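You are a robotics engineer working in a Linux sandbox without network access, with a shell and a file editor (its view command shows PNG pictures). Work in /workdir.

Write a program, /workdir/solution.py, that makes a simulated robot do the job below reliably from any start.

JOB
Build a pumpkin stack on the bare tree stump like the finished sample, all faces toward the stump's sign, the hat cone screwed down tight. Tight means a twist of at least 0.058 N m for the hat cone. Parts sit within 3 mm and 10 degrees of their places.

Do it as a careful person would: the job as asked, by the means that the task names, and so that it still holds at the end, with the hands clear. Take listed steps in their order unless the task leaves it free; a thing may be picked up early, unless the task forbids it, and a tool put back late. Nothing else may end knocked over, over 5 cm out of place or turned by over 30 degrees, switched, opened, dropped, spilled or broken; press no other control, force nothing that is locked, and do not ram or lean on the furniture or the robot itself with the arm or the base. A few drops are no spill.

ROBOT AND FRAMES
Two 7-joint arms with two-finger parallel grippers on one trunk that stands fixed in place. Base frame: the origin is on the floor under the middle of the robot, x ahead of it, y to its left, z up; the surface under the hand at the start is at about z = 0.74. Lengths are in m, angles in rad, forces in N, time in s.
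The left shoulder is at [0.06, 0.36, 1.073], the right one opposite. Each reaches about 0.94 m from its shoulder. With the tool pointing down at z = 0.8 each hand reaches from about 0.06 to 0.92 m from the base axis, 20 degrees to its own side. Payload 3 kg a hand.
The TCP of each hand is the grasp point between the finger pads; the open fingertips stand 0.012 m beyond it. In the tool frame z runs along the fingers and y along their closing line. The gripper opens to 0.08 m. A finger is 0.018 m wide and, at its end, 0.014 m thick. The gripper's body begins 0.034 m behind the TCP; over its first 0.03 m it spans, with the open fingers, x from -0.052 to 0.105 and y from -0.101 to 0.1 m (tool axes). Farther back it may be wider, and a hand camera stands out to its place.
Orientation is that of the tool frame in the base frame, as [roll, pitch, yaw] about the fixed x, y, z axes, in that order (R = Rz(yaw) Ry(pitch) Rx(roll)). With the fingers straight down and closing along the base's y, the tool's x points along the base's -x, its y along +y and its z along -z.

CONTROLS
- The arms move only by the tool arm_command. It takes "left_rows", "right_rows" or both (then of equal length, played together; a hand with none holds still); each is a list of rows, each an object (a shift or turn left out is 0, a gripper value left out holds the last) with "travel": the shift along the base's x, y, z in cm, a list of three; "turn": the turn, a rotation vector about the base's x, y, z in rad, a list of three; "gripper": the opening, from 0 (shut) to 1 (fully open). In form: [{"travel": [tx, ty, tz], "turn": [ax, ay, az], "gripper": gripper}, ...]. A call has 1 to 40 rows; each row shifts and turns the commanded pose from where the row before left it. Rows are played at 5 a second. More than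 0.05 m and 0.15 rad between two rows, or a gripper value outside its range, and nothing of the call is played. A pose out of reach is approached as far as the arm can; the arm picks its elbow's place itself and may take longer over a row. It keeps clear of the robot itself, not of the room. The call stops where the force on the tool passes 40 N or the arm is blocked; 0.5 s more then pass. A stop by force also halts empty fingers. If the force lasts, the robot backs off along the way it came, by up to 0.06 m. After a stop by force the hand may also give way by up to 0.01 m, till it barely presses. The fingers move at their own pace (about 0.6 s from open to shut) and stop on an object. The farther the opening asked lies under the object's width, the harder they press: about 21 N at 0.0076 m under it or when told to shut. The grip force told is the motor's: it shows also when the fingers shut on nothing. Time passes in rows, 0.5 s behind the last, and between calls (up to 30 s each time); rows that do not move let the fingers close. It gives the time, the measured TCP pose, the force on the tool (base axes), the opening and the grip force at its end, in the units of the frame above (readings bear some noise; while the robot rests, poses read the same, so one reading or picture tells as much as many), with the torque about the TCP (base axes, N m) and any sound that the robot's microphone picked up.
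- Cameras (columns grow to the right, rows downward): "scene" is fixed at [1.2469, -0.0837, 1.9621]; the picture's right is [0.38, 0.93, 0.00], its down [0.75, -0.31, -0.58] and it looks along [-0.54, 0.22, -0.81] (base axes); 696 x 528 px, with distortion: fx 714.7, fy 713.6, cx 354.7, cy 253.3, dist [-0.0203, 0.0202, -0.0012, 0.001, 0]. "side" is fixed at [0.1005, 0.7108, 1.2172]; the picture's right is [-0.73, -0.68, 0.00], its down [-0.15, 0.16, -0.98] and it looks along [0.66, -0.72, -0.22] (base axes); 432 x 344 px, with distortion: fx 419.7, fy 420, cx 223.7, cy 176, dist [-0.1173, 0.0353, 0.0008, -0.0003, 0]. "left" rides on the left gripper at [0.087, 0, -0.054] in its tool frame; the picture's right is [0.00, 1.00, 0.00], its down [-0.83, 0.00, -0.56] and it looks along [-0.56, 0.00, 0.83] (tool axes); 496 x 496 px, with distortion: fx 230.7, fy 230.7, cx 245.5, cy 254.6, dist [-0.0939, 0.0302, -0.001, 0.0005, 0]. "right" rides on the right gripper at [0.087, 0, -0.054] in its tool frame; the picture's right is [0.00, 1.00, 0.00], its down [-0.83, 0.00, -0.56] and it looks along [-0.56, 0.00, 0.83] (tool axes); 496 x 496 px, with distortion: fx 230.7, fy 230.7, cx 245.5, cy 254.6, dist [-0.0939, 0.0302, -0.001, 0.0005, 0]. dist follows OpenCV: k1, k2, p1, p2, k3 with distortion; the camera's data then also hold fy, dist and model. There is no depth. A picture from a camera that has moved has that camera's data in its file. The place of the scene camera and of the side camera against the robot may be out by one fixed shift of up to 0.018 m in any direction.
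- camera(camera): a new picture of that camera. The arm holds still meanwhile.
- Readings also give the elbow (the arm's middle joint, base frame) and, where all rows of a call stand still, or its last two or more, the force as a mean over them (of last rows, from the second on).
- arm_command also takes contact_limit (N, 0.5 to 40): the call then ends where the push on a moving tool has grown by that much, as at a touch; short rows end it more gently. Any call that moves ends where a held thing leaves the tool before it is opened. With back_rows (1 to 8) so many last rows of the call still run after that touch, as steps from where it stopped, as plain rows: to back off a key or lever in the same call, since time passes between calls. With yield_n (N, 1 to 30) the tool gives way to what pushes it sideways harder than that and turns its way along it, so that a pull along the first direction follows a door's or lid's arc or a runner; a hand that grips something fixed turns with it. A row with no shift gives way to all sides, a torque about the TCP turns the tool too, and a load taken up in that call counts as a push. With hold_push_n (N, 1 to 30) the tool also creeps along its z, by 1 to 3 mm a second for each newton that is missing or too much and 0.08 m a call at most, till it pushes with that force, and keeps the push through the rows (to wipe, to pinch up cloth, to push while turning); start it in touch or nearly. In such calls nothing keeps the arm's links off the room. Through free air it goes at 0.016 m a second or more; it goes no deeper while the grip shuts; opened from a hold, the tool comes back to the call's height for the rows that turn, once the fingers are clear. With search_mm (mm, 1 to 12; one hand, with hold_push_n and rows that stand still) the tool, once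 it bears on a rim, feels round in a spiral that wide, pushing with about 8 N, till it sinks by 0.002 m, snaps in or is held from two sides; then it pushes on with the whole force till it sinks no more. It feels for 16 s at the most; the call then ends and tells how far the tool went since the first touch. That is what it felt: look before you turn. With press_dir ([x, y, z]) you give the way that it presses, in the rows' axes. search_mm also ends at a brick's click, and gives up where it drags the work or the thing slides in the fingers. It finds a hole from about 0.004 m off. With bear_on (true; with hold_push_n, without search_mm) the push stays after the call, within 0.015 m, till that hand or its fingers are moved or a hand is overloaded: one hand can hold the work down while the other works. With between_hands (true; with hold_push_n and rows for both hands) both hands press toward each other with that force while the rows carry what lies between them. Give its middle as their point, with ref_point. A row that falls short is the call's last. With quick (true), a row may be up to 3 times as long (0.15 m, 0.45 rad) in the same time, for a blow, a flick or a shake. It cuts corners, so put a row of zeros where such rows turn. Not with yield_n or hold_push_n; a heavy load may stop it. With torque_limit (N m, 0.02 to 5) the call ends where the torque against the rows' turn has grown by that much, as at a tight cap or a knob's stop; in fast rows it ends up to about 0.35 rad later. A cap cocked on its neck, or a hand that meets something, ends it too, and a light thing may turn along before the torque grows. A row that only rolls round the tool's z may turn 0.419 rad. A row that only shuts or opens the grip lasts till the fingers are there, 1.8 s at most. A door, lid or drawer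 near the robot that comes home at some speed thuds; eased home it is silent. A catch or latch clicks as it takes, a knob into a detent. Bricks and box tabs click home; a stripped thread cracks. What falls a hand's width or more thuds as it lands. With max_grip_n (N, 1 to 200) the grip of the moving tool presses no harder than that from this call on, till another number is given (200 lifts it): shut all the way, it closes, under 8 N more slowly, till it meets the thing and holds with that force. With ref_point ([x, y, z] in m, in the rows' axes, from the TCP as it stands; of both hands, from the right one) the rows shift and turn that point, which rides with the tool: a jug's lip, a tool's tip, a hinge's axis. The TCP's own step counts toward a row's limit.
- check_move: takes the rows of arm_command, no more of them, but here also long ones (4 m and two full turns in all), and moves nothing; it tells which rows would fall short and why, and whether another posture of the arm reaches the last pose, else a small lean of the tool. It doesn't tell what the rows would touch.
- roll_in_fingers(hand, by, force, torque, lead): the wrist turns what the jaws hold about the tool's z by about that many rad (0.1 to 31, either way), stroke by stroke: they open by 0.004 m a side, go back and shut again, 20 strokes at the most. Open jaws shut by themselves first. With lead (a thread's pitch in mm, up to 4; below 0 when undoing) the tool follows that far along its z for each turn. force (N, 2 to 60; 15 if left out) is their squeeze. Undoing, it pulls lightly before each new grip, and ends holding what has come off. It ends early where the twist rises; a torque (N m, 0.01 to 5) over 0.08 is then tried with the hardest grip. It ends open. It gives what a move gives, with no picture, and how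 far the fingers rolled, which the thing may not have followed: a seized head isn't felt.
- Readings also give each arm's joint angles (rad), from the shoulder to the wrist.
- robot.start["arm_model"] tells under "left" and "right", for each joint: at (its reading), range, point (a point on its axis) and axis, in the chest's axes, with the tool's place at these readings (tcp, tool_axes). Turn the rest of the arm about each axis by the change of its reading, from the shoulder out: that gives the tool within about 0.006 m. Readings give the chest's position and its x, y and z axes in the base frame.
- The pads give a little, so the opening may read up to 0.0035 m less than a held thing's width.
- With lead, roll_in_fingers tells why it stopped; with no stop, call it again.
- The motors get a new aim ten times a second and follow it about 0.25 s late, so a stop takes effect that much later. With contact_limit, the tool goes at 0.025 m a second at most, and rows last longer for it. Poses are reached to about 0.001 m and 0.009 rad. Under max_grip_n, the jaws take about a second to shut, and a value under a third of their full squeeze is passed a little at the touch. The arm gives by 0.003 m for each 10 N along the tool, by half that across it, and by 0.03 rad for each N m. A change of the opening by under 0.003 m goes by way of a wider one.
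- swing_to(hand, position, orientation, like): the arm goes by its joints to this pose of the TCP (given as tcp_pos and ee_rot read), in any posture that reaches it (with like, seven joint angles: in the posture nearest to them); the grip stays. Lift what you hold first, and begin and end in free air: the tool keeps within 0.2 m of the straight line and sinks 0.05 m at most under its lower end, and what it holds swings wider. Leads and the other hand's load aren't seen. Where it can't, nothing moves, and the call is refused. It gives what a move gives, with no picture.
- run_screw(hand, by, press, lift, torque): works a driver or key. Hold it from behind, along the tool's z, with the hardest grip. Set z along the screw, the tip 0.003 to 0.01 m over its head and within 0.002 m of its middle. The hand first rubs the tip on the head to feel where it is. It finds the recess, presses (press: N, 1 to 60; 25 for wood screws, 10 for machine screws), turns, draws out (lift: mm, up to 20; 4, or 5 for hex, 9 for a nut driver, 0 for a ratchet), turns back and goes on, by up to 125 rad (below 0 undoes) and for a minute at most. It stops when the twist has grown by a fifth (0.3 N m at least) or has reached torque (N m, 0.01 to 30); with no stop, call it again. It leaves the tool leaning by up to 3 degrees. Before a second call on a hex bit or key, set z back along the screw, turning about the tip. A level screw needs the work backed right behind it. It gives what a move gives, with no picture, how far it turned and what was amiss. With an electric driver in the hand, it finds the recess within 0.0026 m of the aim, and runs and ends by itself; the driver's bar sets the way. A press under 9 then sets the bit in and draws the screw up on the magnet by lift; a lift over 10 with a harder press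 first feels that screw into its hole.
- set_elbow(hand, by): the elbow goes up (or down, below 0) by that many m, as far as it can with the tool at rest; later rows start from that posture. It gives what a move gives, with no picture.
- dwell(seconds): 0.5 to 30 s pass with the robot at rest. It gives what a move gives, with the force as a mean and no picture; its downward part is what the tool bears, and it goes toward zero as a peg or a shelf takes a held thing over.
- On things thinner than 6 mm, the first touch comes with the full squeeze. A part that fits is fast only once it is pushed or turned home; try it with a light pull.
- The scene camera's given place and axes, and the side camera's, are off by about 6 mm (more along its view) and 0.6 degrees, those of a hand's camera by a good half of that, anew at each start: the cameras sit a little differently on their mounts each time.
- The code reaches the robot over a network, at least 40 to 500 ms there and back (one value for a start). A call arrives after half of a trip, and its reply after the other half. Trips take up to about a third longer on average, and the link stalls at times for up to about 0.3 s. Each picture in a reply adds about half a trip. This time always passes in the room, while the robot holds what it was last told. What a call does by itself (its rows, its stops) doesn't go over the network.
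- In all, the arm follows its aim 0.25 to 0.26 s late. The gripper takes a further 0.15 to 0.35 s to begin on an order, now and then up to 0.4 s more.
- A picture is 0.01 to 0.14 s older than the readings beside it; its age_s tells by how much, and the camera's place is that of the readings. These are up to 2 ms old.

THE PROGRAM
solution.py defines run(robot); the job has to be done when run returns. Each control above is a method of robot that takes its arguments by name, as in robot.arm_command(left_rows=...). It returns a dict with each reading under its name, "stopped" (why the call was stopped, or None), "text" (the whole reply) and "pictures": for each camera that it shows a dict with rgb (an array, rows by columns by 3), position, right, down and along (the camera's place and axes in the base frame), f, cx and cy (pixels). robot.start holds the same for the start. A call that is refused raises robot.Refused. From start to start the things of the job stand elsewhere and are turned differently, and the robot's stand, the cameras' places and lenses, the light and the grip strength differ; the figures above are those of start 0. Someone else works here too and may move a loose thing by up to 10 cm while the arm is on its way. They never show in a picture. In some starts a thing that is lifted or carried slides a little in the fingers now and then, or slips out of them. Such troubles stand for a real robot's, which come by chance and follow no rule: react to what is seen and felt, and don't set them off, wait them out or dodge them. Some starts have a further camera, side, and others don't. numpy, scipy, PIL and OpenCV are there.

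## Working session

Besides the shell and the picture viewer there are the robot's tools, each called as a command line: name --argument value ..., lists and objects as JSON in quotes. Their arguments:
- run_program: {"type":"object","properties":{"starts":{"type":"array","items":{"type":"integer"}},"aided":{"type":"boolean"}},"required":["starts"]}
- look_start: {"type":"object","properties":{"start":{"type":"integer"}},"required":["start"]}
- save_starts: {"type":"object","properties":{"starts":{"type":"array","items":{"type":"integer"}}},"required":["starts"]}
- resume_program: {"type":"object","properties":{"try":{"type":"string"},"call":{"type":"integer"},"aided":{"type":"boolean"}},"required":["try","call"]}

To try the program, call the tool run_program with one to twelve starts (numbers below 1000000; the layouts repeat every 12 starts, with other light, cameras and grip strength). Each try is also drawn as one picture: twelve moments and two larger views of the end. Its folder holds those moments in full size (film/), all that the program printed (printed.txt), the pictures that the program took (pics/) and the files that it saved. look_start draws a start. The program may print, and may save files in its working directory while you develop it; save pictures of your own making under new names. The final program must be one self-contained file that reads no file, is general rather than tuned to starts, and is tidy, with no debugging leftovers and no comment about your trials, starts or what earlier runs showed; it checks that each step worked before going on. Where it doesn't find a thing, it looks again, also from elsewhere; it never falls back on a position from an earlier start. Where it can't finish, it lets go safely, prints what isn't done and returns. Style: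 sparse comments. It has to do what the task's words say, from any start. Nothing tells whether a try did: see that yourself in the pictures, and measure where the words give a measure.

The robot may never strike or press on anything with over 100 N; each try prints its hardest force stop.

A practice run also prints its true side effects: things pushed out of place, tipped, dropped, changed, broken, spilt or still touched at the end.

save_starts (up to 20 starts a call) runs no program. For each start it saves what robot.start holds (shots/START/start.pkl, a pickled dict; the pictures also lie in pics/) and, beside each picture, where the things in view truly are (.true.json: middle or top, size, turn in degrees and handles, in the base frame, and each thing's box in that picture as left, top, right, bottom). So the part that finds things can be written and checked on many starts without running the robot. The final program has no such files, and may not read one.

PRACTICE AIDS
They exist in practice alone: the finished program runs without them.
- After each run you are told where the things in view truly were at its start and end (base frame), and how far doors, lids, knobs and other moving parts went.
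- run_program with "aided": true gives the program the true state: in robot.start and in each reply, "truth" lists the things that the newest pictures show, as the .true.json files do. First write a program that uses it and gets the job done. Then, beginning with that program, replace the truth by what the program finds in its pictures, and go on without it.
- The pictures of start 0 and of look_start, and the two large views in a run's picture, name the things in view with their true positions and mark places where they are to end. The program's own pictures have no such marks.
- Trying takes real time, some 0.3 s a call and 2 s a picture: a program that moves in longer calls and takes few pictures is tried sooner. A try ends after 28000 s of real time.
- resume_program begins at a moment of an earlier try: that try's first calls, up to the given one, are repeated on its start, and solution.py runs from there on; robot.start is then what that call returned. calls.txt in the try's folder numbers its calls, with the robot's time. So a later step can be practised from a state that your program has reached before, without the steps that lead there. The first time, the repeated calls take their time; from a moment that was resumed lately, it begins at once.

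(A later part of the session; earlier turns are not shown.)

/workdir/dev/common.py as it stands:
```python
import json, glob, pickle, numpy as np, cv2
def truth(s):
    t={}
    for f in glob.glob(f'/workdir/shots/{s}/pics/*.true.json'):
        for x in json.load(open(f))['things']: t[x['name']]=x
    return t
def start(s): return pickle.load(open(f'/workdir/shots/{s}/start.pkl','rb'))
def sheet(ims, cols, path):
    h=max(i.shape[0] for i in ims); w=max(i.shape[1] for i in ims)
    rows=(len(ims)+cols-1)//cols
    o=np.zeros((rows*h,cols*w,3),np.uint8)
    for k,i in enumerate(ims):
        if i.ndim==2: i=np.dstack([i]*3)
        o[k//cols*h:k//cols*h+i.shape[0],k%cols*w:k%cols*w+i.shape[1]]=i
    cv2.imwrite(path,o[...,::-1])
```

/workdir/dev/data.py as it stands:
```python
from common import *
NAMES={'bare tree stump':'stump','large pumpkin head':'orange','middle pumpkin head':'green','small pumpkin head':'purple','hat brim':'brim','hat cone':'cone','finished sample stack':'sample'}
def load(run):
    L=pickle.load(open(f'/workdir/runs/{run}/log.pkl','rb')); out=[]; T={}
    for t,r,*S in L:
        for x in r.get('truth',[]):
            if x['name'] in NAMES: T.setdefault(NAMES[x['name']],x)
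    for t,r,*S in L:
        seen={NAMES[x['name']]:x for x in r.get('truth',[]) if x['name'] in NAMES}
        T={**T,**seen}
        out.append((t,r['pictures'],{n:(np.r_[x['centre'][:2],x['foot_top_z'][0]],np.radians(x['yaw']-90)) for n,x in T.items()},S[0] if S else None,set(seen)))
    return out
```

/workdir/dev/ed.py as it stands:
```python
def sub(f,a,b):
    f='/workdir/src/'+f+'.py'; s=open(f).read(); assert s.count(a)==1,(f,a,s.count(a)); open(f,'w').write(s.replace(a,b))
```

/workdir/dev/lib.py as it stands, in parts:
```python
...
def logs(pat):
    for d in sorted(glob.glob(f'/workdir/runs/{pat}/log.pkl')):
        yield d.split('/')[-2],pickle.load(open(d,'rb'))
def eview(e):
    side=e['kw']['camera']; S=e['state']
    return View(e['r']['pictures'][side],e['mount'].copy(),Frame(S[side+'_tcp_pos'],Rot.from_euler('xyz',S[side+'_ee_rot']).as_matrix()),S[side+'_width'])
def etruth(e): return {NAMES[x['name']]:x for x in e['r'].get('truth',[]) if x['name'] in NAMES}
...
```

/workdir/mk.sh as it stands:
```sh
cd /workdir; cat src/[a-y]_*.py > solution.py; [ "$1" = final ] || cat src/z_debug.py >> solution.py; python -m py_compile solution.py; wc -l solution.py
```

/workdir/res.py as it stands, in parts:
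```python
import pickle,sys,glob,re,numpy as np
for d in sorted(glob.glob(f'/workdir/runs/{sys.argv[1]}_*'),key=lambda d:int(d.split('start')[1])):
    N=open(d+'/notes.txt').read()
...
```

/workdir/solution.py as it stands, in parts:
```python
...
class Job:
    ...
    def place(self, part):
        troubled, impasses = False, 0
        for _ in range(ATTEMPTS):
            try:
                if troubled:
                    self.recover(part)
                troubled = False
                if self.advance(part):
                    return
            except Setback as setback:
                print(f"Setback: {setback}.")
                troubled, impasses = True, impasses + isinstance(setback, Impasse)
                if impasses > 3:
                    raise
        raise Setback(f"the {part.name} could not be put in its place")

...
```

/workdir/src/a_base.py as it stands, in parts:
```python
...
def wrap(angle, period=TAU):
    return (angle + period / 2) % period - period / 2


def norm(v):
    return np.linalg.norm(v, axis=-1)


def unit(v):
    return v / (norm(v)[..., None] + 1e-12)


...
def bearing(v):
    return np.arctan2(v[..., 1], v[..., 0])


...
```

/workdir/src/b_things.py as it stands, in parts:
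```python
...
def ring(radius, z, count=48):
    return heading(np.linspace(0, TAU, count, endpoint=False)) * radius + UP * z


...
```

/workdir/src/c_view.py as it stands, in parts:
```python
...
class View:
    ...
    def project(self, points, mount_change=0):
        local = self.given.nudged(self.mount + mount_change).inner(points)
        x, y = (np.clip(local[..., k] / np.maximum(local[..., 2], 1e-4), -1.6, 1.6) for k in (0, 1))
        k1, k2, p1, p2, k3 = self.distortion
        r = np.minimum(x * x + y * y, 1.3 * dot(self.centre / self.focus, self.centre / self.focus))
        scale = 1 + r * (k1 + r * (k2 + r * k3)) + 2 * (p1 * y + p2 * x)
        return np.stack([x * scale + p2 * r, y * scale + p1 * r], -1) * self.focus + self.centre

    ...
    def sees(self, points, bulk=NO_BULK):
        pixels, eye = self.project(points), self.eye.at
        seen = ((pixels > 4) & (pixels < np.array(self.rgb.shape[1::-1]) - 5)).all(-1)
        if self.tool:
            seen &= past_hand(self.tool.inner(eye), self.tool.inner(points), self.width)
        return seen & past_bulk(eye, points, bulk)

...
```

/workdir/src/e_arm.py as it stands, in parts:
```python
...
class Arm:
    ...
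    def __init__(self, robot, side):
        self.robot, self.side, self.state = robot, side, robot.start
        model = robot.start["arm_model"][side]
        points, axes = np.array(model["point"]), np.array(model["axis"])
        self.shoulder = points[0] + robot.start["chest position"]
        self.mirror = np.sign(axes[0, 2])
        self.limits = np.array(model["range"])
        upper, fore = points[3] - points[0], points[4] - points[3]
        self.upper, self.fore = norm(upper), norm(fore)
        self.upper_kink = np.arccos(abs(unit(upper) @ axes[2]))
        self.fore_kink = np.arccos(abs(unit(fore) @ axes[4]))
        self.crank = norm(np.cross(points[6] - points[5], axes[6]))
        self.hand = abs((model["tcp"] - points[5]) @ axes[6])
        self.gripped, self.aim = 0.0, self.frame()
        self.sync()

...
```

```bash
cd /workdir/dev && cat > t31.py <<'E'
from lib import *
import sys
for name,L in logs(sys.argv[1]):
    for e in L[int(sys.argv[2]):int(sys.argv[3])]:
        T=etruth(e); r=e['r']
        if e['k']!='arm_command': continue
        s='left' if 'left_rows' in e['kw'] else 'right'
        x,c=T.get('stump'),T.get('cone')
        print(e['n'],x and (x['centre'],x['yaw'],x['tilt']),c and (c['centre'][2],c['yaw'],x and round(wrap(c['yaw']-x['yaw'],360),1)),r[s+'_force'],r[s+'_moment'][2],r[s+'_tcp_pos'],r[s+'_ee_rot'][2])
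E
python t31.py 026_start95 200 234
```

```text
201 ([0.516, -0.337, 0.959], 89.0, 0) (1.053, -109.0, 162.0) [-0.7, 0.1, 0.0] 0.0 [0.5148, -0.3383, 1.0563] 0.352
202 ([0.516, -0.337, 0.959], 89.0, 0) (1.053, -109.0, 162.0) [-0.5, -0.2, -0.3] 0.0 [0.5145, -0.3383, 1.0515] 0.344
203 ([0.516, -0.337, 0.959], 89.0, 0) (1.053, -109.0, 162.0) [-0.1, -0.7, 0.3] 0.0 [0.5128, -0.3391, 1.0481] 0.351
204 ([0.516, -0.337, 0.959], 89.0, 0) (1.053, -109.0, 162.0) [-0.7, 0.5, 0.7] -0.04 [0.5127, -0.3384, 1.048] 0.351
205 ([0.513, -0.34, 0.96], 84.0, 1) (1.053, -11.0, -95.0) [1.5, -2.0, -0.1] -0.02 [0.5143, -0.3417, 1.0475] 2.065
206 ([0.514, -0.34, 0.959], 84.0, 0) (1.052, -11.0, -95.0) [1.0, -5.7, 12.1] 0.03 [0.5155, -0.3425, 1.0471] 2.065
207 ([0.513, -0.34, 0.959], 83.0, 1) (1.052, -12.0, -95.0) [1.3, -5.0, 9.7] 0.03 [0.5148, -0.3424, 1.0472] 2.047
208 ([0.513, -0.34, 0.959], 82.0, 0) (1.052, -13.0, -95.0) [-1.4, -4.0, 9.4] 0.0 [0.515, -0.3425, 1.047] 2.03
209 ([0.512, -0.339, 0.959], 81.0, 1) (1.052, -14.0, -95.0) [-2.0, -4.5, 11.2] 0.04 [0.5142, -0.3417, 1.047] 2.007
210 ([0.512, -0.339, 0.96], 80.0, 1) (1.052, -15.0, -95.0) [-2.3, -3.6, 10.5] 0.03 [0.5139, -0.3413, 1.0471] 1.99
211 ([0.512, -0.338, 0.959], 79.0, 1) (1.052, -16.0, -95.0) [-4.5, -1.3, 10.9] 0.06 [0.5138, -0.341, 1.0469] 1.97
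212 ([0.512, -0.338, 0.959], 78.0, 1) (1.052, -17.0, -95.0) [-5.4, -0.1, 11.8] 0.05 [0.5138, -0.3409, 1.0469] 1.951
213 ([0.512, -0.337, 0.96], 77.0, 1) (1.052, -18.0, -95.0) [-4.1, 0.5, 10.4] 0.02 [0.5139, -0.3403, 1.047] 1.928
214 ([0.512, -0.336, 0.959], 76.0, 1) (1.052, -19.0, -95.0) [-4.9, 0.7, 10.3] 0.04 [0.5139, -0.34, 1.047] 1.913
215 ([0.512, -0.336, 0.96], 75.0, 1) (1.052, -21.0, -96.0) [-3.4, 3.0, 10.1] 0.05 [0.514, -0.3398, 1.047] 1.887
216 ([0.512, -0.335, 0.959], 74.0, 0) (1.052, -21.0, -95.0) [-3.2, 4.0, 10.5] 0.03 [0.5137, -0.3394, 1.0467] 1.871
217 ([0.513, -0.335, 0.959], 73.0, 0) (1.052, -23.0, -96.0) [-2.0, 4.4, 11.4] -0.01 [0.514, -0.3393, 1.0467] 1.852
218 ([0.514, -0.335, 0.959], 72.0, 1) (1.052, -24.0, -96.0) [0.6, 4.2, 10.3] 0.0 [0.5148, -0.3397, 1.0465] 1.827
219 ([0.514, -0.335, 0.959], 71.0, 0) (1.052, -25.0, -96.0) [1.5, 4.0, 8.7] 0.02 [0.5146, -0.3388, 1.0464] 1.813
220 ([0.515, -0.336, 0.959], 70.0, 0) (1.052, -26.0, -96.0) [2.5, 3.1, 9.2] 0.05 [0.5155, -0.3392, 1.0461] 1.787
221 ([0.515, -0.336, 0.959], 70.0, 0) (1.052, -27.0, -97.0) [1.3, 2.3, 10.5] 0.07 [0.5155, -0.3392, 1.046] 1.771
222 ([0.515, -0.336, 0.959], 69.0, 0) (1.052, -28.0, -97.0) [-0.9, 1.8, 10.5] 0.08 [0.5157, -0.3396, 1.046] 1.754
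223 ([0.515, -0.336, 0.959], 69.0, 0) (1.052, -30.0, -99.0) [0.3, -1.0, 10.1] 0.1 [0.5154, -0.3401, 1.0461] 1.728
224 ([0.515, -0.336, 0.959], 68.0, 0) (1.052, -30.0, -98.0) [3.4, 0.2, 9.4] 0.11 [0.5152, -0.3402, 1.0461] 1.712
225 ([0.515, -0.336, 0.959], 68.0, 0) (1.052, -32.0, -100.0) [0.9, -0.6, 10.3] 0.06 [0.5152, -0.3402, 1.0461] 1.689
226 ([0.515, -0.337, 0.959], 68.0, 0) (1.052, -33.0, -101.0) [2.6, -0.8, 9.5] 0.08 [0.515, -0.3403, 1.0461] 1.676
227 ([0.515, -0.337, 0.959], 68.0, 0) (1.052, -34.0, -102.0) [0.1, -1.6, 9.3] 0.14 [0.515, -0.3404, 1.046] 1.649
228 ([0.515, -0.337, 0.959], 68.0, 0) (1.052, -35.0, -103.0) [3.1, 0.6, 9.8] 0.15 [0.5149, -0.3404, 1.046] 1.634
229 ([0.515, -0.337, 0.959], 68.0, 0) (1.052, -36.0, -104.0) [-0.6, -0.5, 8.8] 0.14 [0.5147, -0.3405, 1.0461] 1.609
230 ([0.515, -0.337, 0.959], 68.0, 0) (1.052, -37.0, -105.0) [-0.6, -0.1, 10.7] 0.07 [0.5146, -0.3405, 1.0461] 1.595
231 ([0.515, -0.337, 0.959], 68.0, 0) (1.052, -37.0, -105.0) [-0.2, -0.8, 0.9] 0.03 [0.5146, -0.3405, 1.0461] 1.593
232 ([0.515, -0.337, 0.959], 68.0, 0) (1.052, -37.0, -105.0) [0.3, -0.4, -1.0] -0.01 [0.514, -0.3408, 1.0602] 1.585
233 ([0.515, -0.337, 0.959], 68.0, 0) (1.052, -37.0, -105.0) [-0.4, -0.3, 0.2] 0.04 [0.6471, -0.3045, 1.2088] -0.473
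234 ([0.515, -0.337, 0.959], 68.0, 0) (1.052, -37.0, -105.0) [0.1, 0.1, -0.4] 0.02 [0.6451, -0.3039, 1.2085] -0.477
```

```bash
cd /workdir/dev && python t27.py '02[56]_*' 2>&1 | cut -c1-260 | tail -20; cat t27.py
```

```text
025_start73 54 green z 0.25 moved in hand 0.04 -> (np.float64(0.025), 0, 0.897)
025_start73 82 green z 0.16 moved in hand 0.0 -> (np.float64(0.01), 0, 0.897)
025_start79 72 green z 0.25 moved in hand 0.04 -> (np.float64(0.007), 0, 0.897)
025_start79 152 brim z 0.25 moved in hand 0.14 -> (np.float64(0.048), 0, 0.887)
026_start85 53 green z 0.25 moved in hand 0.07 -> (np.float64(0.027), 0, 0.897)
026_start88 55 green z 0.25 moved in hand 0.03 -> (np.float64(0.102), 180, 0.897)
026_start88 139 green z 0.11 moved in hand 0.0 -> (np.float64(0.015), 0, 0.897)
from lib import *
import sys
for pat in sys.argv[1:]:
  for name,L in logs(pat):
    if not isinstance(L[0],dict): continue
    for i,e in enumerate(L):
        if e['r'].get('stopped') and 'left the tool' in e['r']['stopped']:
            s=[s for s in('left','right') if s+'_rows' in e['kw']][0]; p=np.array(e['r'][s+'_tcp_pos']); p0=np.array(L[i-1]['r'].get(s+'_tcp_pos',p))
            T=etruth(L[i-1]); 
            if not T: continue
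            k=min(T,key=lambda k:norm(T[k]['centre']-p0))
            after=[etruth(x).get(k) for x in L[i+1:i+5]]; after=[a for a in after if a]
            a=after[-1] if after else None
            print(name,e['n'],k,'z',round(p[2]-.88,2),'moved in hand',round(norm((p-p0)[:2]),2),'->',a and (round(norm((a['centre']-p)[:2]),3),a['tilt'],a['centre'][2]))
```

```bash
cd /workdir/dev && python - <<'E'
from ed import *
sub('g_job', """    except Setback as setback:
        missing = ", ".join(part.name for part in job.scene.parts if part not in job.done)
        print(f"Not done: {missing} ({setback}).")
""", """    except Exception as trouble:
        missing = ", ".join(part.name for part in job.scene.parts if part not in job.done)
        print(f"Not done: {missing} ({trouble}).")
""")
sub('g_job', """    except Setback as setback:
        print(f"The hand could not withdraw fully: {setback}.")""", """    except Exception as trouble:
        print(f"The hand could not withdraw fully: {trouble}.")""")
E
cd /workdir && bash mk.sh final && awk 'length>120' solution.py; grep -n "truth\|pickle\|open(\|note" solution.py | grep -v "arm.open\|def open"; rm -rf src_027; cp -r src src_027; tail -20 solution.py
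```

```text
1448 solution.py
                self.put_away(thing)
        if self.arm.gripped:
            self.arm.open(self.arm.read("width") + 0.02)
        self.arm.move(*self.plan.ascent(self.arm.pose), step=0.02)
        self.go(self.overview(0))


def run(robot):
    job = Job(robot)
    try:
        job.build()
        print(f"The stack is built; the hat cone held against a twist of {job.twist:.2f} N m.")
    except Exception as trouble:
        missing = ", ".join(part.name for part in job.scene.parts if part not in job.done)
        print(f"Not done: {missing} ({trouble}).")
    try:
        if job.plan:
            job.withdraw()
    except Exception as trouble:
        print(f"The hand could not withdraw fully: {trouble}.")
```

run_program --starts '[1200,2401,3602,4803,6004,7205,8406,9607,10808,12009,13210,14411]'

```text
start 1200: the program ran to its end; ended at 520 s after 227 calls; force stops 0; side effects: none; picture: runs/027_start1200/film.png
truly, at the start (base frame, m): bare tree stump middle [0.744, 0.213, 0.959], turned -123.0 degrees; large pumpkin head middle [0.902, 0.217, 0.9], turned -137.0 degrees; middle pumpkin head middle [0.673, 0.132, 0.897], turned 96.0 degrees; small pumpkin head middle [0.65, 0.344, 0.894], turned -156.0 degrees; hat brim middle [0.589, 0.278, 0.887], turned -142.0 degrees; hat cone middle [0.822, 0.123, 0.905], turned 122.0 degrees; notebook middle [0.449, 0.59, 0.886], turned 135.0 degrees; finished sample stack middle [0.799, 0.41, 0.979], turned -45.0 degrees
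truly, at the end (base frame, m): bare tree stump middle [0.715, 0.212, 0.959], turned -119.0 degrees; large pumpkin head middle [0.715, 0.212, 0.93], turned -118.0 degrees; middle pumpkin head middle [0.715, 0.212, 0.967], turned -119.0 degrees; small pumpkin head middle [0.714, 0.212, 0.998], turned -120.0 degrees; hat brim middle [0.714, 0.212, 1.02], turned -120.0 degrees; hat cone middle [0.715, 0.212, 1.052], turned 112.0 degrees; finished sample stack middle [0.799, 0.41, 0.979], turned -45.0 degrees
truly, parts that move: top white drawer tower drawer slides from 0 (shut) to 304 (open) mm: 0 at the start, 0 to 0 on the way, 0 at the end; second white drawer tower drawer slides from 0 (shut) to 304 (open) mm: 0 at the start, 0 to 0 on the way, 0 at the end; top drawer slides from 0 (shut) to 304 (open) mm: 0 at the start, 0 to 0 on the way, 0 at the end
The stack is built; the hat cone held against a twist of 0.12 N m.

start 2401: the program ran to its end; ended at 537 s after 234 calls; force stops 0; side effects: none; picture: runs/027_start2401/film.png
truly, at the start (base frame, m): bare tree stump middle [0.737, 0.268, 0.959], turned -47.0 degrees; large pumpkin head middle [0.658, 0.344, 0.9], turned -113.0 degrees; middle pumpkin head middle [0.783, 0.113, 0.897], turned 137.0 degrees; small pumpkin head middle [0.729, 0.057, 0.894], turned -132.0 degrees; hat brim middle [0.633, 0.191, 0.887], turned -12.0 degrees; hat cone middle [0.884, 0.297, 0.905], turned -84.0 degrees; notebook middle [0.449, 0.59, 0.886], turned 135.0 degrees
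truly, at the end (base frame, m): bare tree stump middle [0.724, 0.267, 0.959], turned -47.0 degrees; large pumpkin head middle [0.724, 0.267, 0.93], turned -47.0 degrees; middle pumpkin head middle [0.724, 0.268, 0.967], turned -47.0 degrees; small pumpkin head middle [0.724, 0.268, 0.998], turned -47.0 degrees; hat brim middle [0.724, 0.267, 1.02], turned -47.0 degrees; hat cone middle [0.724, 0.267, 1.052], turned -85.0 degrees; finished sample stack middle [0.799, 0.41, 0.979], turned -45.0 degrees
truly, parts that move: top white drawer tower drawer slides from 0 (shut) to 304 (open) mm: 0 at the start, 0 to 0 on the way, 0 at the end; top drawer slides from 0 (shut) to 304 (open) mm: 0 at the start, 0 to 0 on the way, 0 at the end; second white drawer tower drawer slides from 0 (shut) to 304 (open) mm: 0 at the start, 0 to 0 on the way, 0 at the end
The stack is built; the hat cone held against a twist of 0.12 N m.

start 3602: the program ran to its end; ended at 543 s after 233 calls; force stops 0; side effects: none; picture: runs/027_start3602/film.png
truly, at the start (base frame, m): bare tree stump middle [0.481, -0.368, 0.959], turned -122.0 degrees; large pumpkin head middle [0.592, -0.215, 0.9], turned 106.0 degrees; middle pumpkin head middle [0.464, -0.477, 0.897], turned -180.0 degrees; small pumpkin head middle [0.659, -0.393, 0.894], turned 174.0 degrees; hat brim middle [0.467, -0.215, 0.887], turned 146.0 degrees; hat cone middle [0.552, -0.475, 0.905], turned -179.0 degrees; notebook middle [0.585, 0.1, 0.886], turned 90.0 degrees; finished sample stack middle [0.705, -0.275, 0.979], turned -90.0 degrees
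truly, at the end (base frame, m): bare tree stump middle [0.483, -0.368, 0.959], turned -121.0 degrees; large pumpkin head middle [0.483, -0.367, 0.93], turned -121.0 degrees; middle pumpkin head middle [0.483, -0.368, 0.967], turned -121.0 degrees; small pumpkin head middle [0.483, -0.368, 0.998], turned -121.0 degrees; hat brim middle [0.483, -0.368, 1.02], turned 148.0 degrees; hat cone middle [0.483, -0.368, 1.052], turned 160.0 degrees; finished sample stack middle [0.705, -0.275, 0.979], turned -90.0 degrees
truly, parts that move: top white drawer tower drawer slides from 0 (shut) to 304 (open) mm: 0 at the start, 0 to 0 on the way, 0 at the end; top drawer slides from 0 (shut) to 304 (open) mm: 0 at the start, 0 to 0 on the way, 0 at the end; second white drawer tower drawer slides from 0 (shut) to 304 (open) mm: 0 at the start, 0 to 0 on the way, 0 at the end
The stack is built; the hat cone held against a twist of 0.12 N m.

start 4803: the program ran to its end; ended at 474 s after 212 calls; force stops 0; side effects: none; picture: runs/027_start4803/film.png
truly, at the start (base frame, m): bare tree stump middle [0.565, -0.363, 0.959], turned -82.0 degrees; large pumpkin head middle [0.572, -0.22, 0.9], turned -88.0 degrees; middle pumpkin head middle [0.653, -0.257, 0.897], turned 139.0 degrees; small pumpkin head middle [0.466, -0.392, 0.894], turned -125.0 degrees; hat brim middle [0.557, -0.477, 0.887], turned -175.0 degrees; hat cone middle [0.7, -0.415, 0.905], turned -19.0 degrees; notebook middle [0.635, 0.1, 0.886], turned 90.0 degrees
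truly, at the end (base frame, m): bare tree stump middle [0.566, -0.363, 0.959], turned -83.0 degrees; large pumpkin head middle [0.566, -0.363, 0.93], turned -83.0 degrees; middle pumpkin head middle [0.566, -0.363, 0.967], turned -83.0 degrees; small pumpkin head middle [0.566, -0.363, 0.998], turned -83.0 degrees; hat brim middle [0.566, -0.363, 1.02], turned -173.0 degrees; hat cone middle [0.566, -0.363, 1.052], turned -29.0 degrees; finished sample stack middle [0.755, -0.275, 0.979], turned -90.0 degrees
truly, parts that move: top drawer slides from 0 (shut) to 304 (open) mm: 0 at the start, 0 to 0 on the way, 0 at the end; top white drawer tower drawer slides from 0 (shut) to 304 (open) mm: 0 at the start, 0 to 0 on the way, 0 at the end; second white drawer tower drawer slides from 0 (shut) to 304 (open) mm: 0 at the start, 0 to 0 on the way, 0 at the end
The stack is built; the hat cone held against a twist of 0.12 N m.

start 6004: the program ran to its end; ended at 775 s after 312 calls; force stops 0; side effects: none; picture: runs/027_start6004/film.png
truly, at the start (base frame, m): bare tree stump middle [0.638, 0.159, 0.959], turned -128.0 degrees; large pumpkin head middle [0.636, 0.362, 0.9], turned -135.0 degrees; middle pumpkin head middle [0.734, 0.044, 0.897], turned 38.0 degrees; small pumpkin head middle [0.83, 0.145, 0.894], turned -35.0 degrees; hat brim middle [0.716, 0.258, 0.887], turned -142.0 degrees; hat cone middle [0.903, 0.235, 0.905], turned 37.0 degrees; notebook middle [0.414, 0.555, 0.886], turned 135.0 degrees; finished sample stack middle [0.764, 0.375, 0.979], turned -45.0 degrees
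truly, at the end (base frame, m): bare tree stump middle [0.641, 0.159, 0.959], turned -127.0 degrees; large pumpkin head middle [0.642, 0.159, 0.93], turned -127.0 degrees; middle pumpkin head middle [0.642, 0.159, 0.967], turned -128.0 degrees; small pumpkin head middle [0.642, 0.159, 0.998], turned -128.0 degrees; hat brim middle [0.642, 0.159, 1.02], turned -128.0 degrees; hat cone middle [0.641, 0.159, 1.052], turned 10.0 degrees; finished sample stack middle [0.764, 0.375, 0.979], turned -45.0 degrees
truly, parts that move: top drawer slides from 0 (shut) to 304 (open) mm: 0 at the start, 0 to 0 on the way, 0 at the end; top white drawer tower drawer slides from 0 (shut) to 304 (open) mm: 0 at the start, 0 to 0 on the way, 0 at the end; second white drawer tower drawer slides from 0 (shut) to 304 (open) mm: 0 at the start, 0 to 0 on the way, 0 at the end
Setback: the fingers have lost their hold.
The stack is built; the hat cone held against a twist of 0.12 N m.

start 7205: the program ran to its end; ended at 521 s after 223 calls; force stops 0; side effects: none; picture: runs/027_start7205/film.png
truly, at the start (base frame, m): bare tree stump middle [0.541, -0.318, 0.959], turned -81.0 degrees; large pumpkin head middle [0.577, -0.169, 0.9], turned -65.0 degrees; middle pumpkin head middle [0.45, -0.433, 0.897], turned -32.0 degrees; small pumpkin head middle [0.451, -0.171, 0.894], turned 180.0 degrees; hat brim middle [0.57, -0.428, 0.887], turned -72.0 degrees; hat cone middle [0.443, -0.231, 0.905], turned -36.0 degrees; finished sample stack middle [0.705, -0.225, 0.979], turned -90.0 degrees; notebook middle [0.585, 0.15, 0.886], turned 90.0 degrees; folded green t-shirt middle [0.278, -0.743, 0.77], turned -179.0 degrees
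truly, at the end (base frame, m): bare tree stump middle [0.481, -0.351, 0.959], turned -82.0 degrees; large pumpkin head middle [0.481, -0.351, 0.93], turned -80.0 degrees; middle pumpkin head middle [0.481, -0.351, 0.967], turned -83.0 degrees; small pumpkin head middle [0.481, -0.351, 0.998], turned -83.0 degrees; hat brim middle [0.481, -0.351, 1.02], turned -83.0 degrees; hat cone middle [0.481, -0.351, 1.052], turned -48.0 degrees; finished sample stack middle [0.705, -0.225, 0.979], turned -90.0 degrees
truly, parts that move: top white drawer tower drawer slides from 0 (shut) to 304 (open) mm: 0 at the start, 0 to 0 on the way, 0 at the end; top drawer slides from 0 (shut) to 304 (open) mm: 0 at the start, 0 to 0 on the way, 0 at the end; second white drawer tower drawer slides from 0 (shut) to 304 (open) mm: 0 at the start, 0 to 0 on the way, 0 at the end
The stack is built; the hat cone held against a twist of 0.12 N m.

start 8406: the program ran to its end; ended at 520 s after 236 calls; force stops 0; side effects: none; picture: runs/027_start8406/film.png
truly, at the start (base frame, m): bare tree stump middle [0.629, 0.159, 0.959], turned -99.0 degrees; large pumpkin head middle [0.836, 0.228, 0.9], turned -173.0 degrees; middle pumpkin head middle [0.668, 0.369, 0.897], turned -135.0 degrees; small pumpkin head middle [0.704, 0.268, 0.894], turned 20.0 degrees; hat brim middle [0.782, 0.112, 0.887], turned 104.0 degrees; hat cone middle [0.922, 0.301, 0.905], turned 116.0 degrees; notebook middle [0.449, 0.59, 0.886], turned 135.0 degrees; finished sample stack middle [0.799, 0.41, 0.979], turned -45.0 degrees
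truly, at the end (base frame, m): bare tree stump middle [0.63, 0.159, 0.959], turned -99.0 degrees; large pumpkin head middle [0.631, 0.158, 0.93], turned -99.0 degrees; middle pumpkin head middle [0.63, 0.158, 0.967], turned -100.0 degrees; small pumpkin head middle [0.63, 0.159, 0.998], turned -100.0 degrees; hat brim middle [0.631, 0.159, 1.02], turned 80.0 degrees; hat cone middle [0.63, 0.159, 1.052], turned 93.0 degrees; finished sample stack middle [0.799, 0.41, 0.979], turned -45.0 degrees
truly, parts that move: top white drawer tower drawer slides from 0 (shut) to 304 (open) mm: 0 at the start, 0 to 0 on the way, 0 at the end; second white drawer tower drawer slides from 0 (shut) to 304 (open) mm: 0 at the start, 0 to 0 on the way, 0 at the end; top drawer slides from 0 (shut) to 304 (open) mm: 0 at the start, 0 to 0 on the way, 0 at the end
Setback: the orange pumpkin is not where it was.
The stack is built; the hat cone held against a twist of 0.13 N m.

start 9607: the program ran to its end; ended at 585 s after 238 calls; force stops 0; side effects: none; picture: runs/027_start9607/film.png
truly, at the start (base frame, m): bare tree stump middle [0.646, 0.158, 0.959], turned 87.0 degrees; large pumpkin head middle [0.566, 0.267, 0.9], turned 89.0 degrees; middle pumpkin head middle [0.776, 0.102, 0.897], turned -24.0 degrees; small pumpkin head middle [0.753, 0.21, 0.894], turned 62.0 degrees; hat brim middle [0.83, 0.271, 0.887], turned -51.0 degrees; hat cone middle [0.918, 0.249, 0.905], turned -28.0 degrees; notebook middle [0.414, 0.555, 0.886], turned 135.0 degrees; finished sample stack middle [0.764, 0.375, 0.979], turned -45.0 degrees
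truly, at the end (base frame, m): bare tree stump middle [0.657, 0.126, 0.959], turned 87.0 degrees; large pumpkin head middle [0.657, 0.126, 0.93], turned 87.0 degrees; middle pumpkin head middle [0.657, 0.126, 0.967], turned 87.0 degrees; small pumpkin head middle [0.657, 0.126, 0.998], turned 87.0 degrees; hat brim middle [0.657, 0.126, 1.02], turned -93.0 degrees; hat cone middle [0.657, 0.126, 1.052], turned -38.0 degrees; finished sample stack middle [0.764, 0.375, 0.979], turned -45.0 degrees
truly, parts that move: top white drawer tower drawer slides from 0 (shut) to 304 (open) mm: 0 at the start, 0 to 0 on the way, 0 at the end; top drawer slides from 0 (shut) to 304 (open) mm: 0 at the start, 0 to 0 on the way, 0 at the end; second white drawer tower drawer slides from 0 (shut) to 304 (open) mm: 0 at the start, 0 to 0 on the way, 0 at the end
The stack is built; the hat cone held against a twist of 0.14 N m.

start 10808: the program ran to its end; ended at 606 s after 283 calls; force stops 0; side effects: none; picture: runs/027_start10808/film.png
truly, at the start (base frame, m): bare tree stump middle [0.851, 0.274, 0.959], turned -22.0 degrees; large pumpkin head middle [0.649, 0.371, 0.9], turned -42.0 degrees; middle pumpkin head middle [0.648, 0.269, 0.897], turned -53.0 degrees; small pumpkin head middle [0.595, 0.317, 0.894], turned -29.0 degrees; hat brim middle [0.789, 0.173, 0.887], turned -136.0 degrees; hat cone middle [0.716, 0.394, 0.905], turned 126.0 degrees; notebook middle [0.484, 0.626, 0.886], turned 135.0 degrees
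truly, at the end (base frame, m): bare tree stump middle [0.85, 0.274, 0.959], turned -19.0 degrees; large pumpkin head middle [0.85, 0.274, 0.93], turned -16.0 degrees; middle pumpkin head middle [0.85, 0.273, 0.967], turned -19.0 degrees; small pumpkin head middle [0.85, 0.274, 0.998], turned -19.0 degrees; hat brim middle [0.85, 0.274, 1.02], turned 161.0 degrees; hat cone middle [0.85, 0.274, 1.052], turned 90.0 degrees; finished sample stack middle [0.834, 0.445, 0.979], turned -45.0 degrees
truly, parts that move: top drawer slides from 0 (shut) to 304 (open) mm: 0 at the start, 0 to 0 on the way, 0 at the end; top white drawer tower drawer slides from 0 (shut) to 304 (open) mm: 0 at the start, 0 to 0 on the way, 0 at the end; second white drawer tower drawer slides from 0 (shut) to 304 (open) mm: 0 at the start, 0 to 0 on the way, 0 at the end
Setback: the purple pumpkin is not where it was.
The stack is built; the hat cone held against a twist of 0.12 N m.

start 12009: the program ran to its end; ended at 517 s after 229 calls; force stops 0; side effects: none; picture: runs/027_start12009/film.png
truly, at the start (base frame, m): bare tree stump middle [0.746, 0.257, 0.959], turned -48.0 degrees; large pumpkin head middle [0.65, 0.349, 0.9], turned -126.0 degrees; middle pumpkin head middle [0.727, 0.115, 0.897], turned 108.0 degrees; small pumpkin head middle [0.585, 0.263, 0.894], turned -100.0 degrees; hat brim middle [0.879, 0.319, 0.887], turned -125.0 degrees; hat cone middle [0.809, 0.175, 0.905], turned 46.0 degrees; notebook middle [0.414, 0.626, 0.886], turned 135.0 degrees; finished sample stack middle [0.764, 0.445, 0.979], turned -45.0 degrees
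truly, at the end (base frame, m): bare tree stump middle [0.717, 0.273, 0.959], turned -48.0 degrees; large pumpkin head middle [0.716, 0.273, 0.93], turned -48.0 degrees; middle pumpkin head middle [0.716, 0.273, 0.967], turned -48.0 degrees; small pumpkin head middle [0.716, 0.273, 0.998], turned -48.0 degrees; hat brim middle [0.716, 0.273, 1.02], turned -138.0 degrees; hat cone middle [0.717, 0.273, 1.052], turned 39.0 degrees; finished sample stack middle [0.764, 0.445, 0.979], turned -45.0 degrees
truly, parts that move: top white drawer tower drawer slides from 0 (shut) to 304 (open) mm: 0 at the start, 0 to 0 on the way, 0 at the end; top drawer slides from 0 (shut) to 304 (open) mm: 0 at the start, 0 to 0 on the way, 0 at the end; second white drawer tower drawer slides from 0 (shut) to 304 (open) mm: 0 at the start, 0 to 0 on the way, 0 at the end
The stack is built; the hat cone held against a twist of 0.12 N m.

start 13210: the program ran to its end; ended at 596 s after 243 calls; force stops 0; side effects: none; picture: runs/027_start13210/film.png
truly, at the start (base frame, m): bare tree stump middle [0.529, -0.333, 0.959], turned 82.0 degrees; large pumpkin head middle [0.567, -0.219, 0.9], turned -48.0 degrees; middle pumpkin head middle [0.655, -0.32, 0.897], turned 172.0 degrees; small pumpkin head middle [0.46, -0.225, 0.894], turned 168.0 degrees; hat brim middle [0.674, -0.437, 0.887], turned 85.0 degrees; hat cone middle [0.658, -0.253, 0.905], turned 5.0 degrees; notebook middle [0.635, 0.15, 0.886], turned 90.0 degrees; finished sample stack middle [0.755, -0.225, 0.979], turned -90.0 degrees
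truly, at the end (base frame, m): bare tree stump middle [0.531, -0.333, 0.959], turned 83.0 degrees; large pumpkin head middle [0.531, -0.333, 0.93], turned 83.0 degrees; middle pumpkin head middle [0.531, -0.333, 0.967], turned 82.0 degrees; small pumpkin head middle [0.531, -0.333, 0.998], turned 82.0 degrees; hat brim middle [0.531, -0.333, 1.02], turned 82.0 degrees; hat cone middle [0.531, -0.333, 1.052], turned -38.0 degrees; finished sample stack middle [0.755, -0.225, 0.979], turned -90.0 degrees
truly, parts that move: top white drawer tower drawer slides from 0 (shut) to 304 (open) mm: 0 at the start, 0 to 0 on the way, 0 at the end; top drawer slides from 0 (shut) to 304 (open) mm: 0 at the start, 0 to 0 on the way, 0 at the end; second white drawer tower drawer slides from 0 (shut) to 304 (open) mm: 0 at the start, 0 to 0 on the way, 0 at the end
Setback: the green pumpkin is not where it was.
The stack is built; the hat cone held against a twist of 0.12 N m.

start 14411: the program ran to its end; ended at 526 s after 222 calls; force stops 0; side effects: none; picture: runs/027_start14411/film.png
truly, at the start (base frame, m): bare tree stump middle [0.514, -0.337, 0.959], turned 91.0 degrees; large pumpkin head middle [0.433, -0.206, 0.9], turned 30.0 degrees; middle pumpkin head middle [0.554, -0.237, 0.897], turned -172.0 degrees; small pumpkin head middle [0.689, -0.399, 0.894], turned 30.0 degrees; hat brim middle [0.496, -0.436, 0.887], turned -2.0 degrees; hat cone middle [0.424, -0.279, 0.905], turned 7.0 degrees; notebook middle [0.585, 0.15, 0.886], turned 90.0 degrees; finished sample stack middle [0.705, -0.225, 0.979], turned -90.0 degrees; top drawer middle [0.577, 0.15, 0.729], slid to 0.0 (shut 0.0, open 0.304)
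truly, at the end (base frame, m): bare tree stump middle [0.514, -0.338, 0.959], turned 92.0 degrees; large pumpkin head middle [0.514, -0.337, 0.93], turned 92.0 degrees; middle pumpkin head middle [0.514, -0.338, 0.967], turned 92.0 degrees; small pumpkin head middle [0.514, -0.338, 0.998], turned 92.0 degrees; hat brim middle [0.514, -0.338, 1.02], turned 1.0 degrees; hat cone middle [0.514, -0.338, 1.052], turned -22.0 degrees; finished sample stack middle [0.705, -0.225, 0.979], turned -90.0 degrees
truly, parts that move: top drawer slides from 0 (shut) to 304 (open) mm: 0 at the start, 0 to 0 on the way, 0 at the end; top white drawer tower drawer slides from 0 (shut) to 304 (open) mm: 0 at the start, 0 to 0 on the way, 0 at the end; second white drawer tower drawer slides from 0 (shut) to 304 (open) mm: 0 at the start, 0 to 0 on the way, 0 at the end
The stack is built; the hat cone held against a twist of 0.12 N m.
```

```bash
cd /workdir/dev && cat > t32.py <<'E'
from lib import *
import sys
tiles=[]
cands={'sample':[], 'brim':[]}
for name,L in logs('026_*'):
    for e in L:
        if e['k']!='camera' or 'state' not in e: continue
        T=etruth(e); v=None
        for k in cands:
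            x=T.get(k)
            if not x or k in e.get('held',[]): continue
            c=np.array(x['centre'],float)
            if k=='sample': c[2]=1.022
            P=e['r']['pictures'][e['kw']['camera']]
            way=np.array(P['position'])-c
            rel=wrap(np.degrees(bearing(way))-(x['yaw']-90),360)
            cands[k].append((rel,norm(way),np.degrees(np.arcsin(unit(way)[2])),e,c,name))
def tile(r):
    rel,d,el,e,c,name=r; v=eview(e)
    if not v.sees(c[None]+ring(0.02,0,8)).all(): return None
    p=v.project(c); s=0.04*230/d
    rgb=e['r']['pictures'][e['kw']['camera']]['rgb']
    M=np.array([[110/s,0,110-p[0]*110/s],[0,110/s,110-p[1]*110/s]])
    t=cv2.warpAffine(rgb,M,(220,220),flags=cv2.INTER_CUBIC)
    t=(255*(t/255.)**0.7).astype(np.uint8)
    cv2.putText(t,f'{rel:.0f} el{el:.0f}',(3,14),0,0.5,(255,0,0),1); return t
rows=[]
for k,angs in (('sample',[-40,-20,0,20,40,60]),('brim',[-20,0,20,60,100,140]),('brim',[180,-140,-100,-60,-10,10])):
    row=[]
    for a in angs:
        for r in sorted(cands[k],key=lambda r:abs(wrap(r[0]-a,360))/15+r[1]/np.cos(np.radians(r[2]))*10):
            t=tile(r)
            if t is not None: row.append(t); break
    rows.append(np.hstack(row))
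cv2.imwrite('o.png',np.vstack(rows)[...,::-1])
E
python t32.py
```

```text
(no output)
```

View /workdir/dev/o.png

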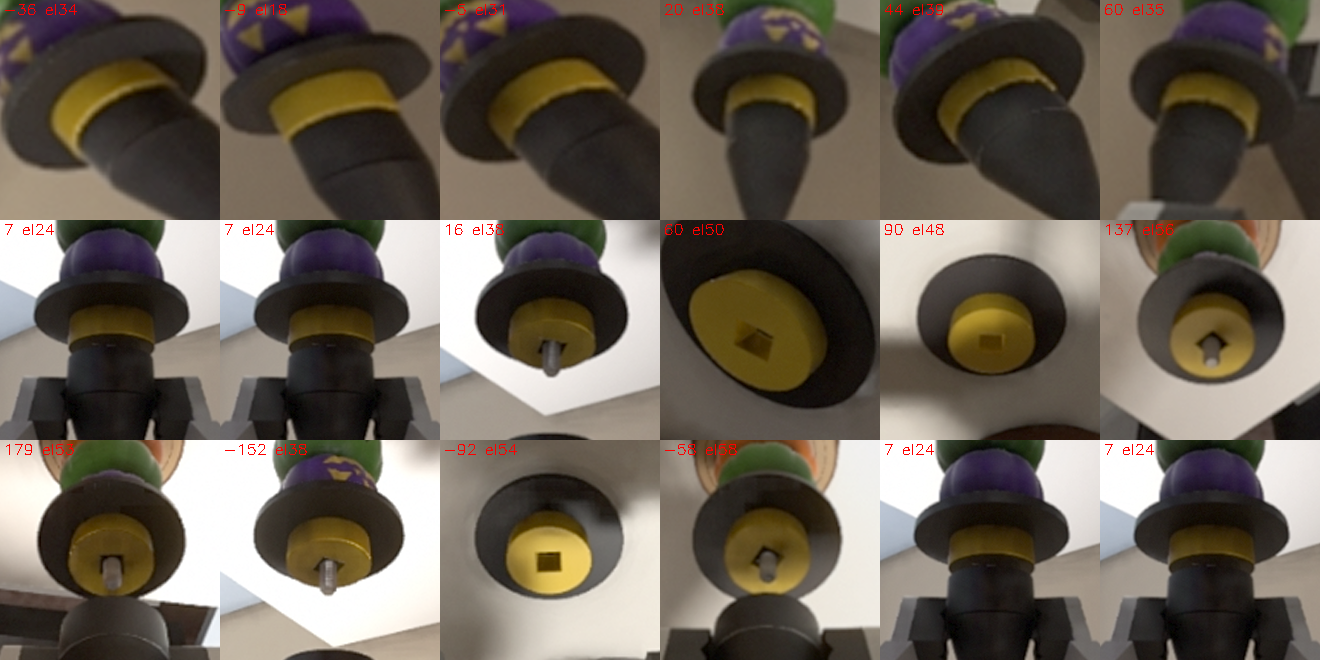

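```bash
cd /workdir/dev && cat > t33.py <<'E'
import cv2,glob,sys,numpy as np
T=[]
for d in sorted(glob.glob(f'/workdir/runs/{sys.argv[1]}_*'),key=lambda d:int(d.split('start')[1])):
    im=cv2.imread(sorted(glob.glob(d+'/film/*.png'))[-1]); h,w=im.shape[:2]
    t=cv2.resize(im[int(h*.08):int(h*.9),int(w*.2):int(w*.85)],(340,320),interpolation=cv2.INTER_AREA)
    cv2.putText(t,d.split('start')[1],(3,16),0,0.6,(0,0,255),2); T.append(t)
while len(T)%4: T.append(0*T[0])
cv2.imwrite('o.png',np.vstack([np.hstack(T[i:i+4]) for i in range(0,len(T),4)]))
E
python t33.py 027
```

```text
(no output)
```

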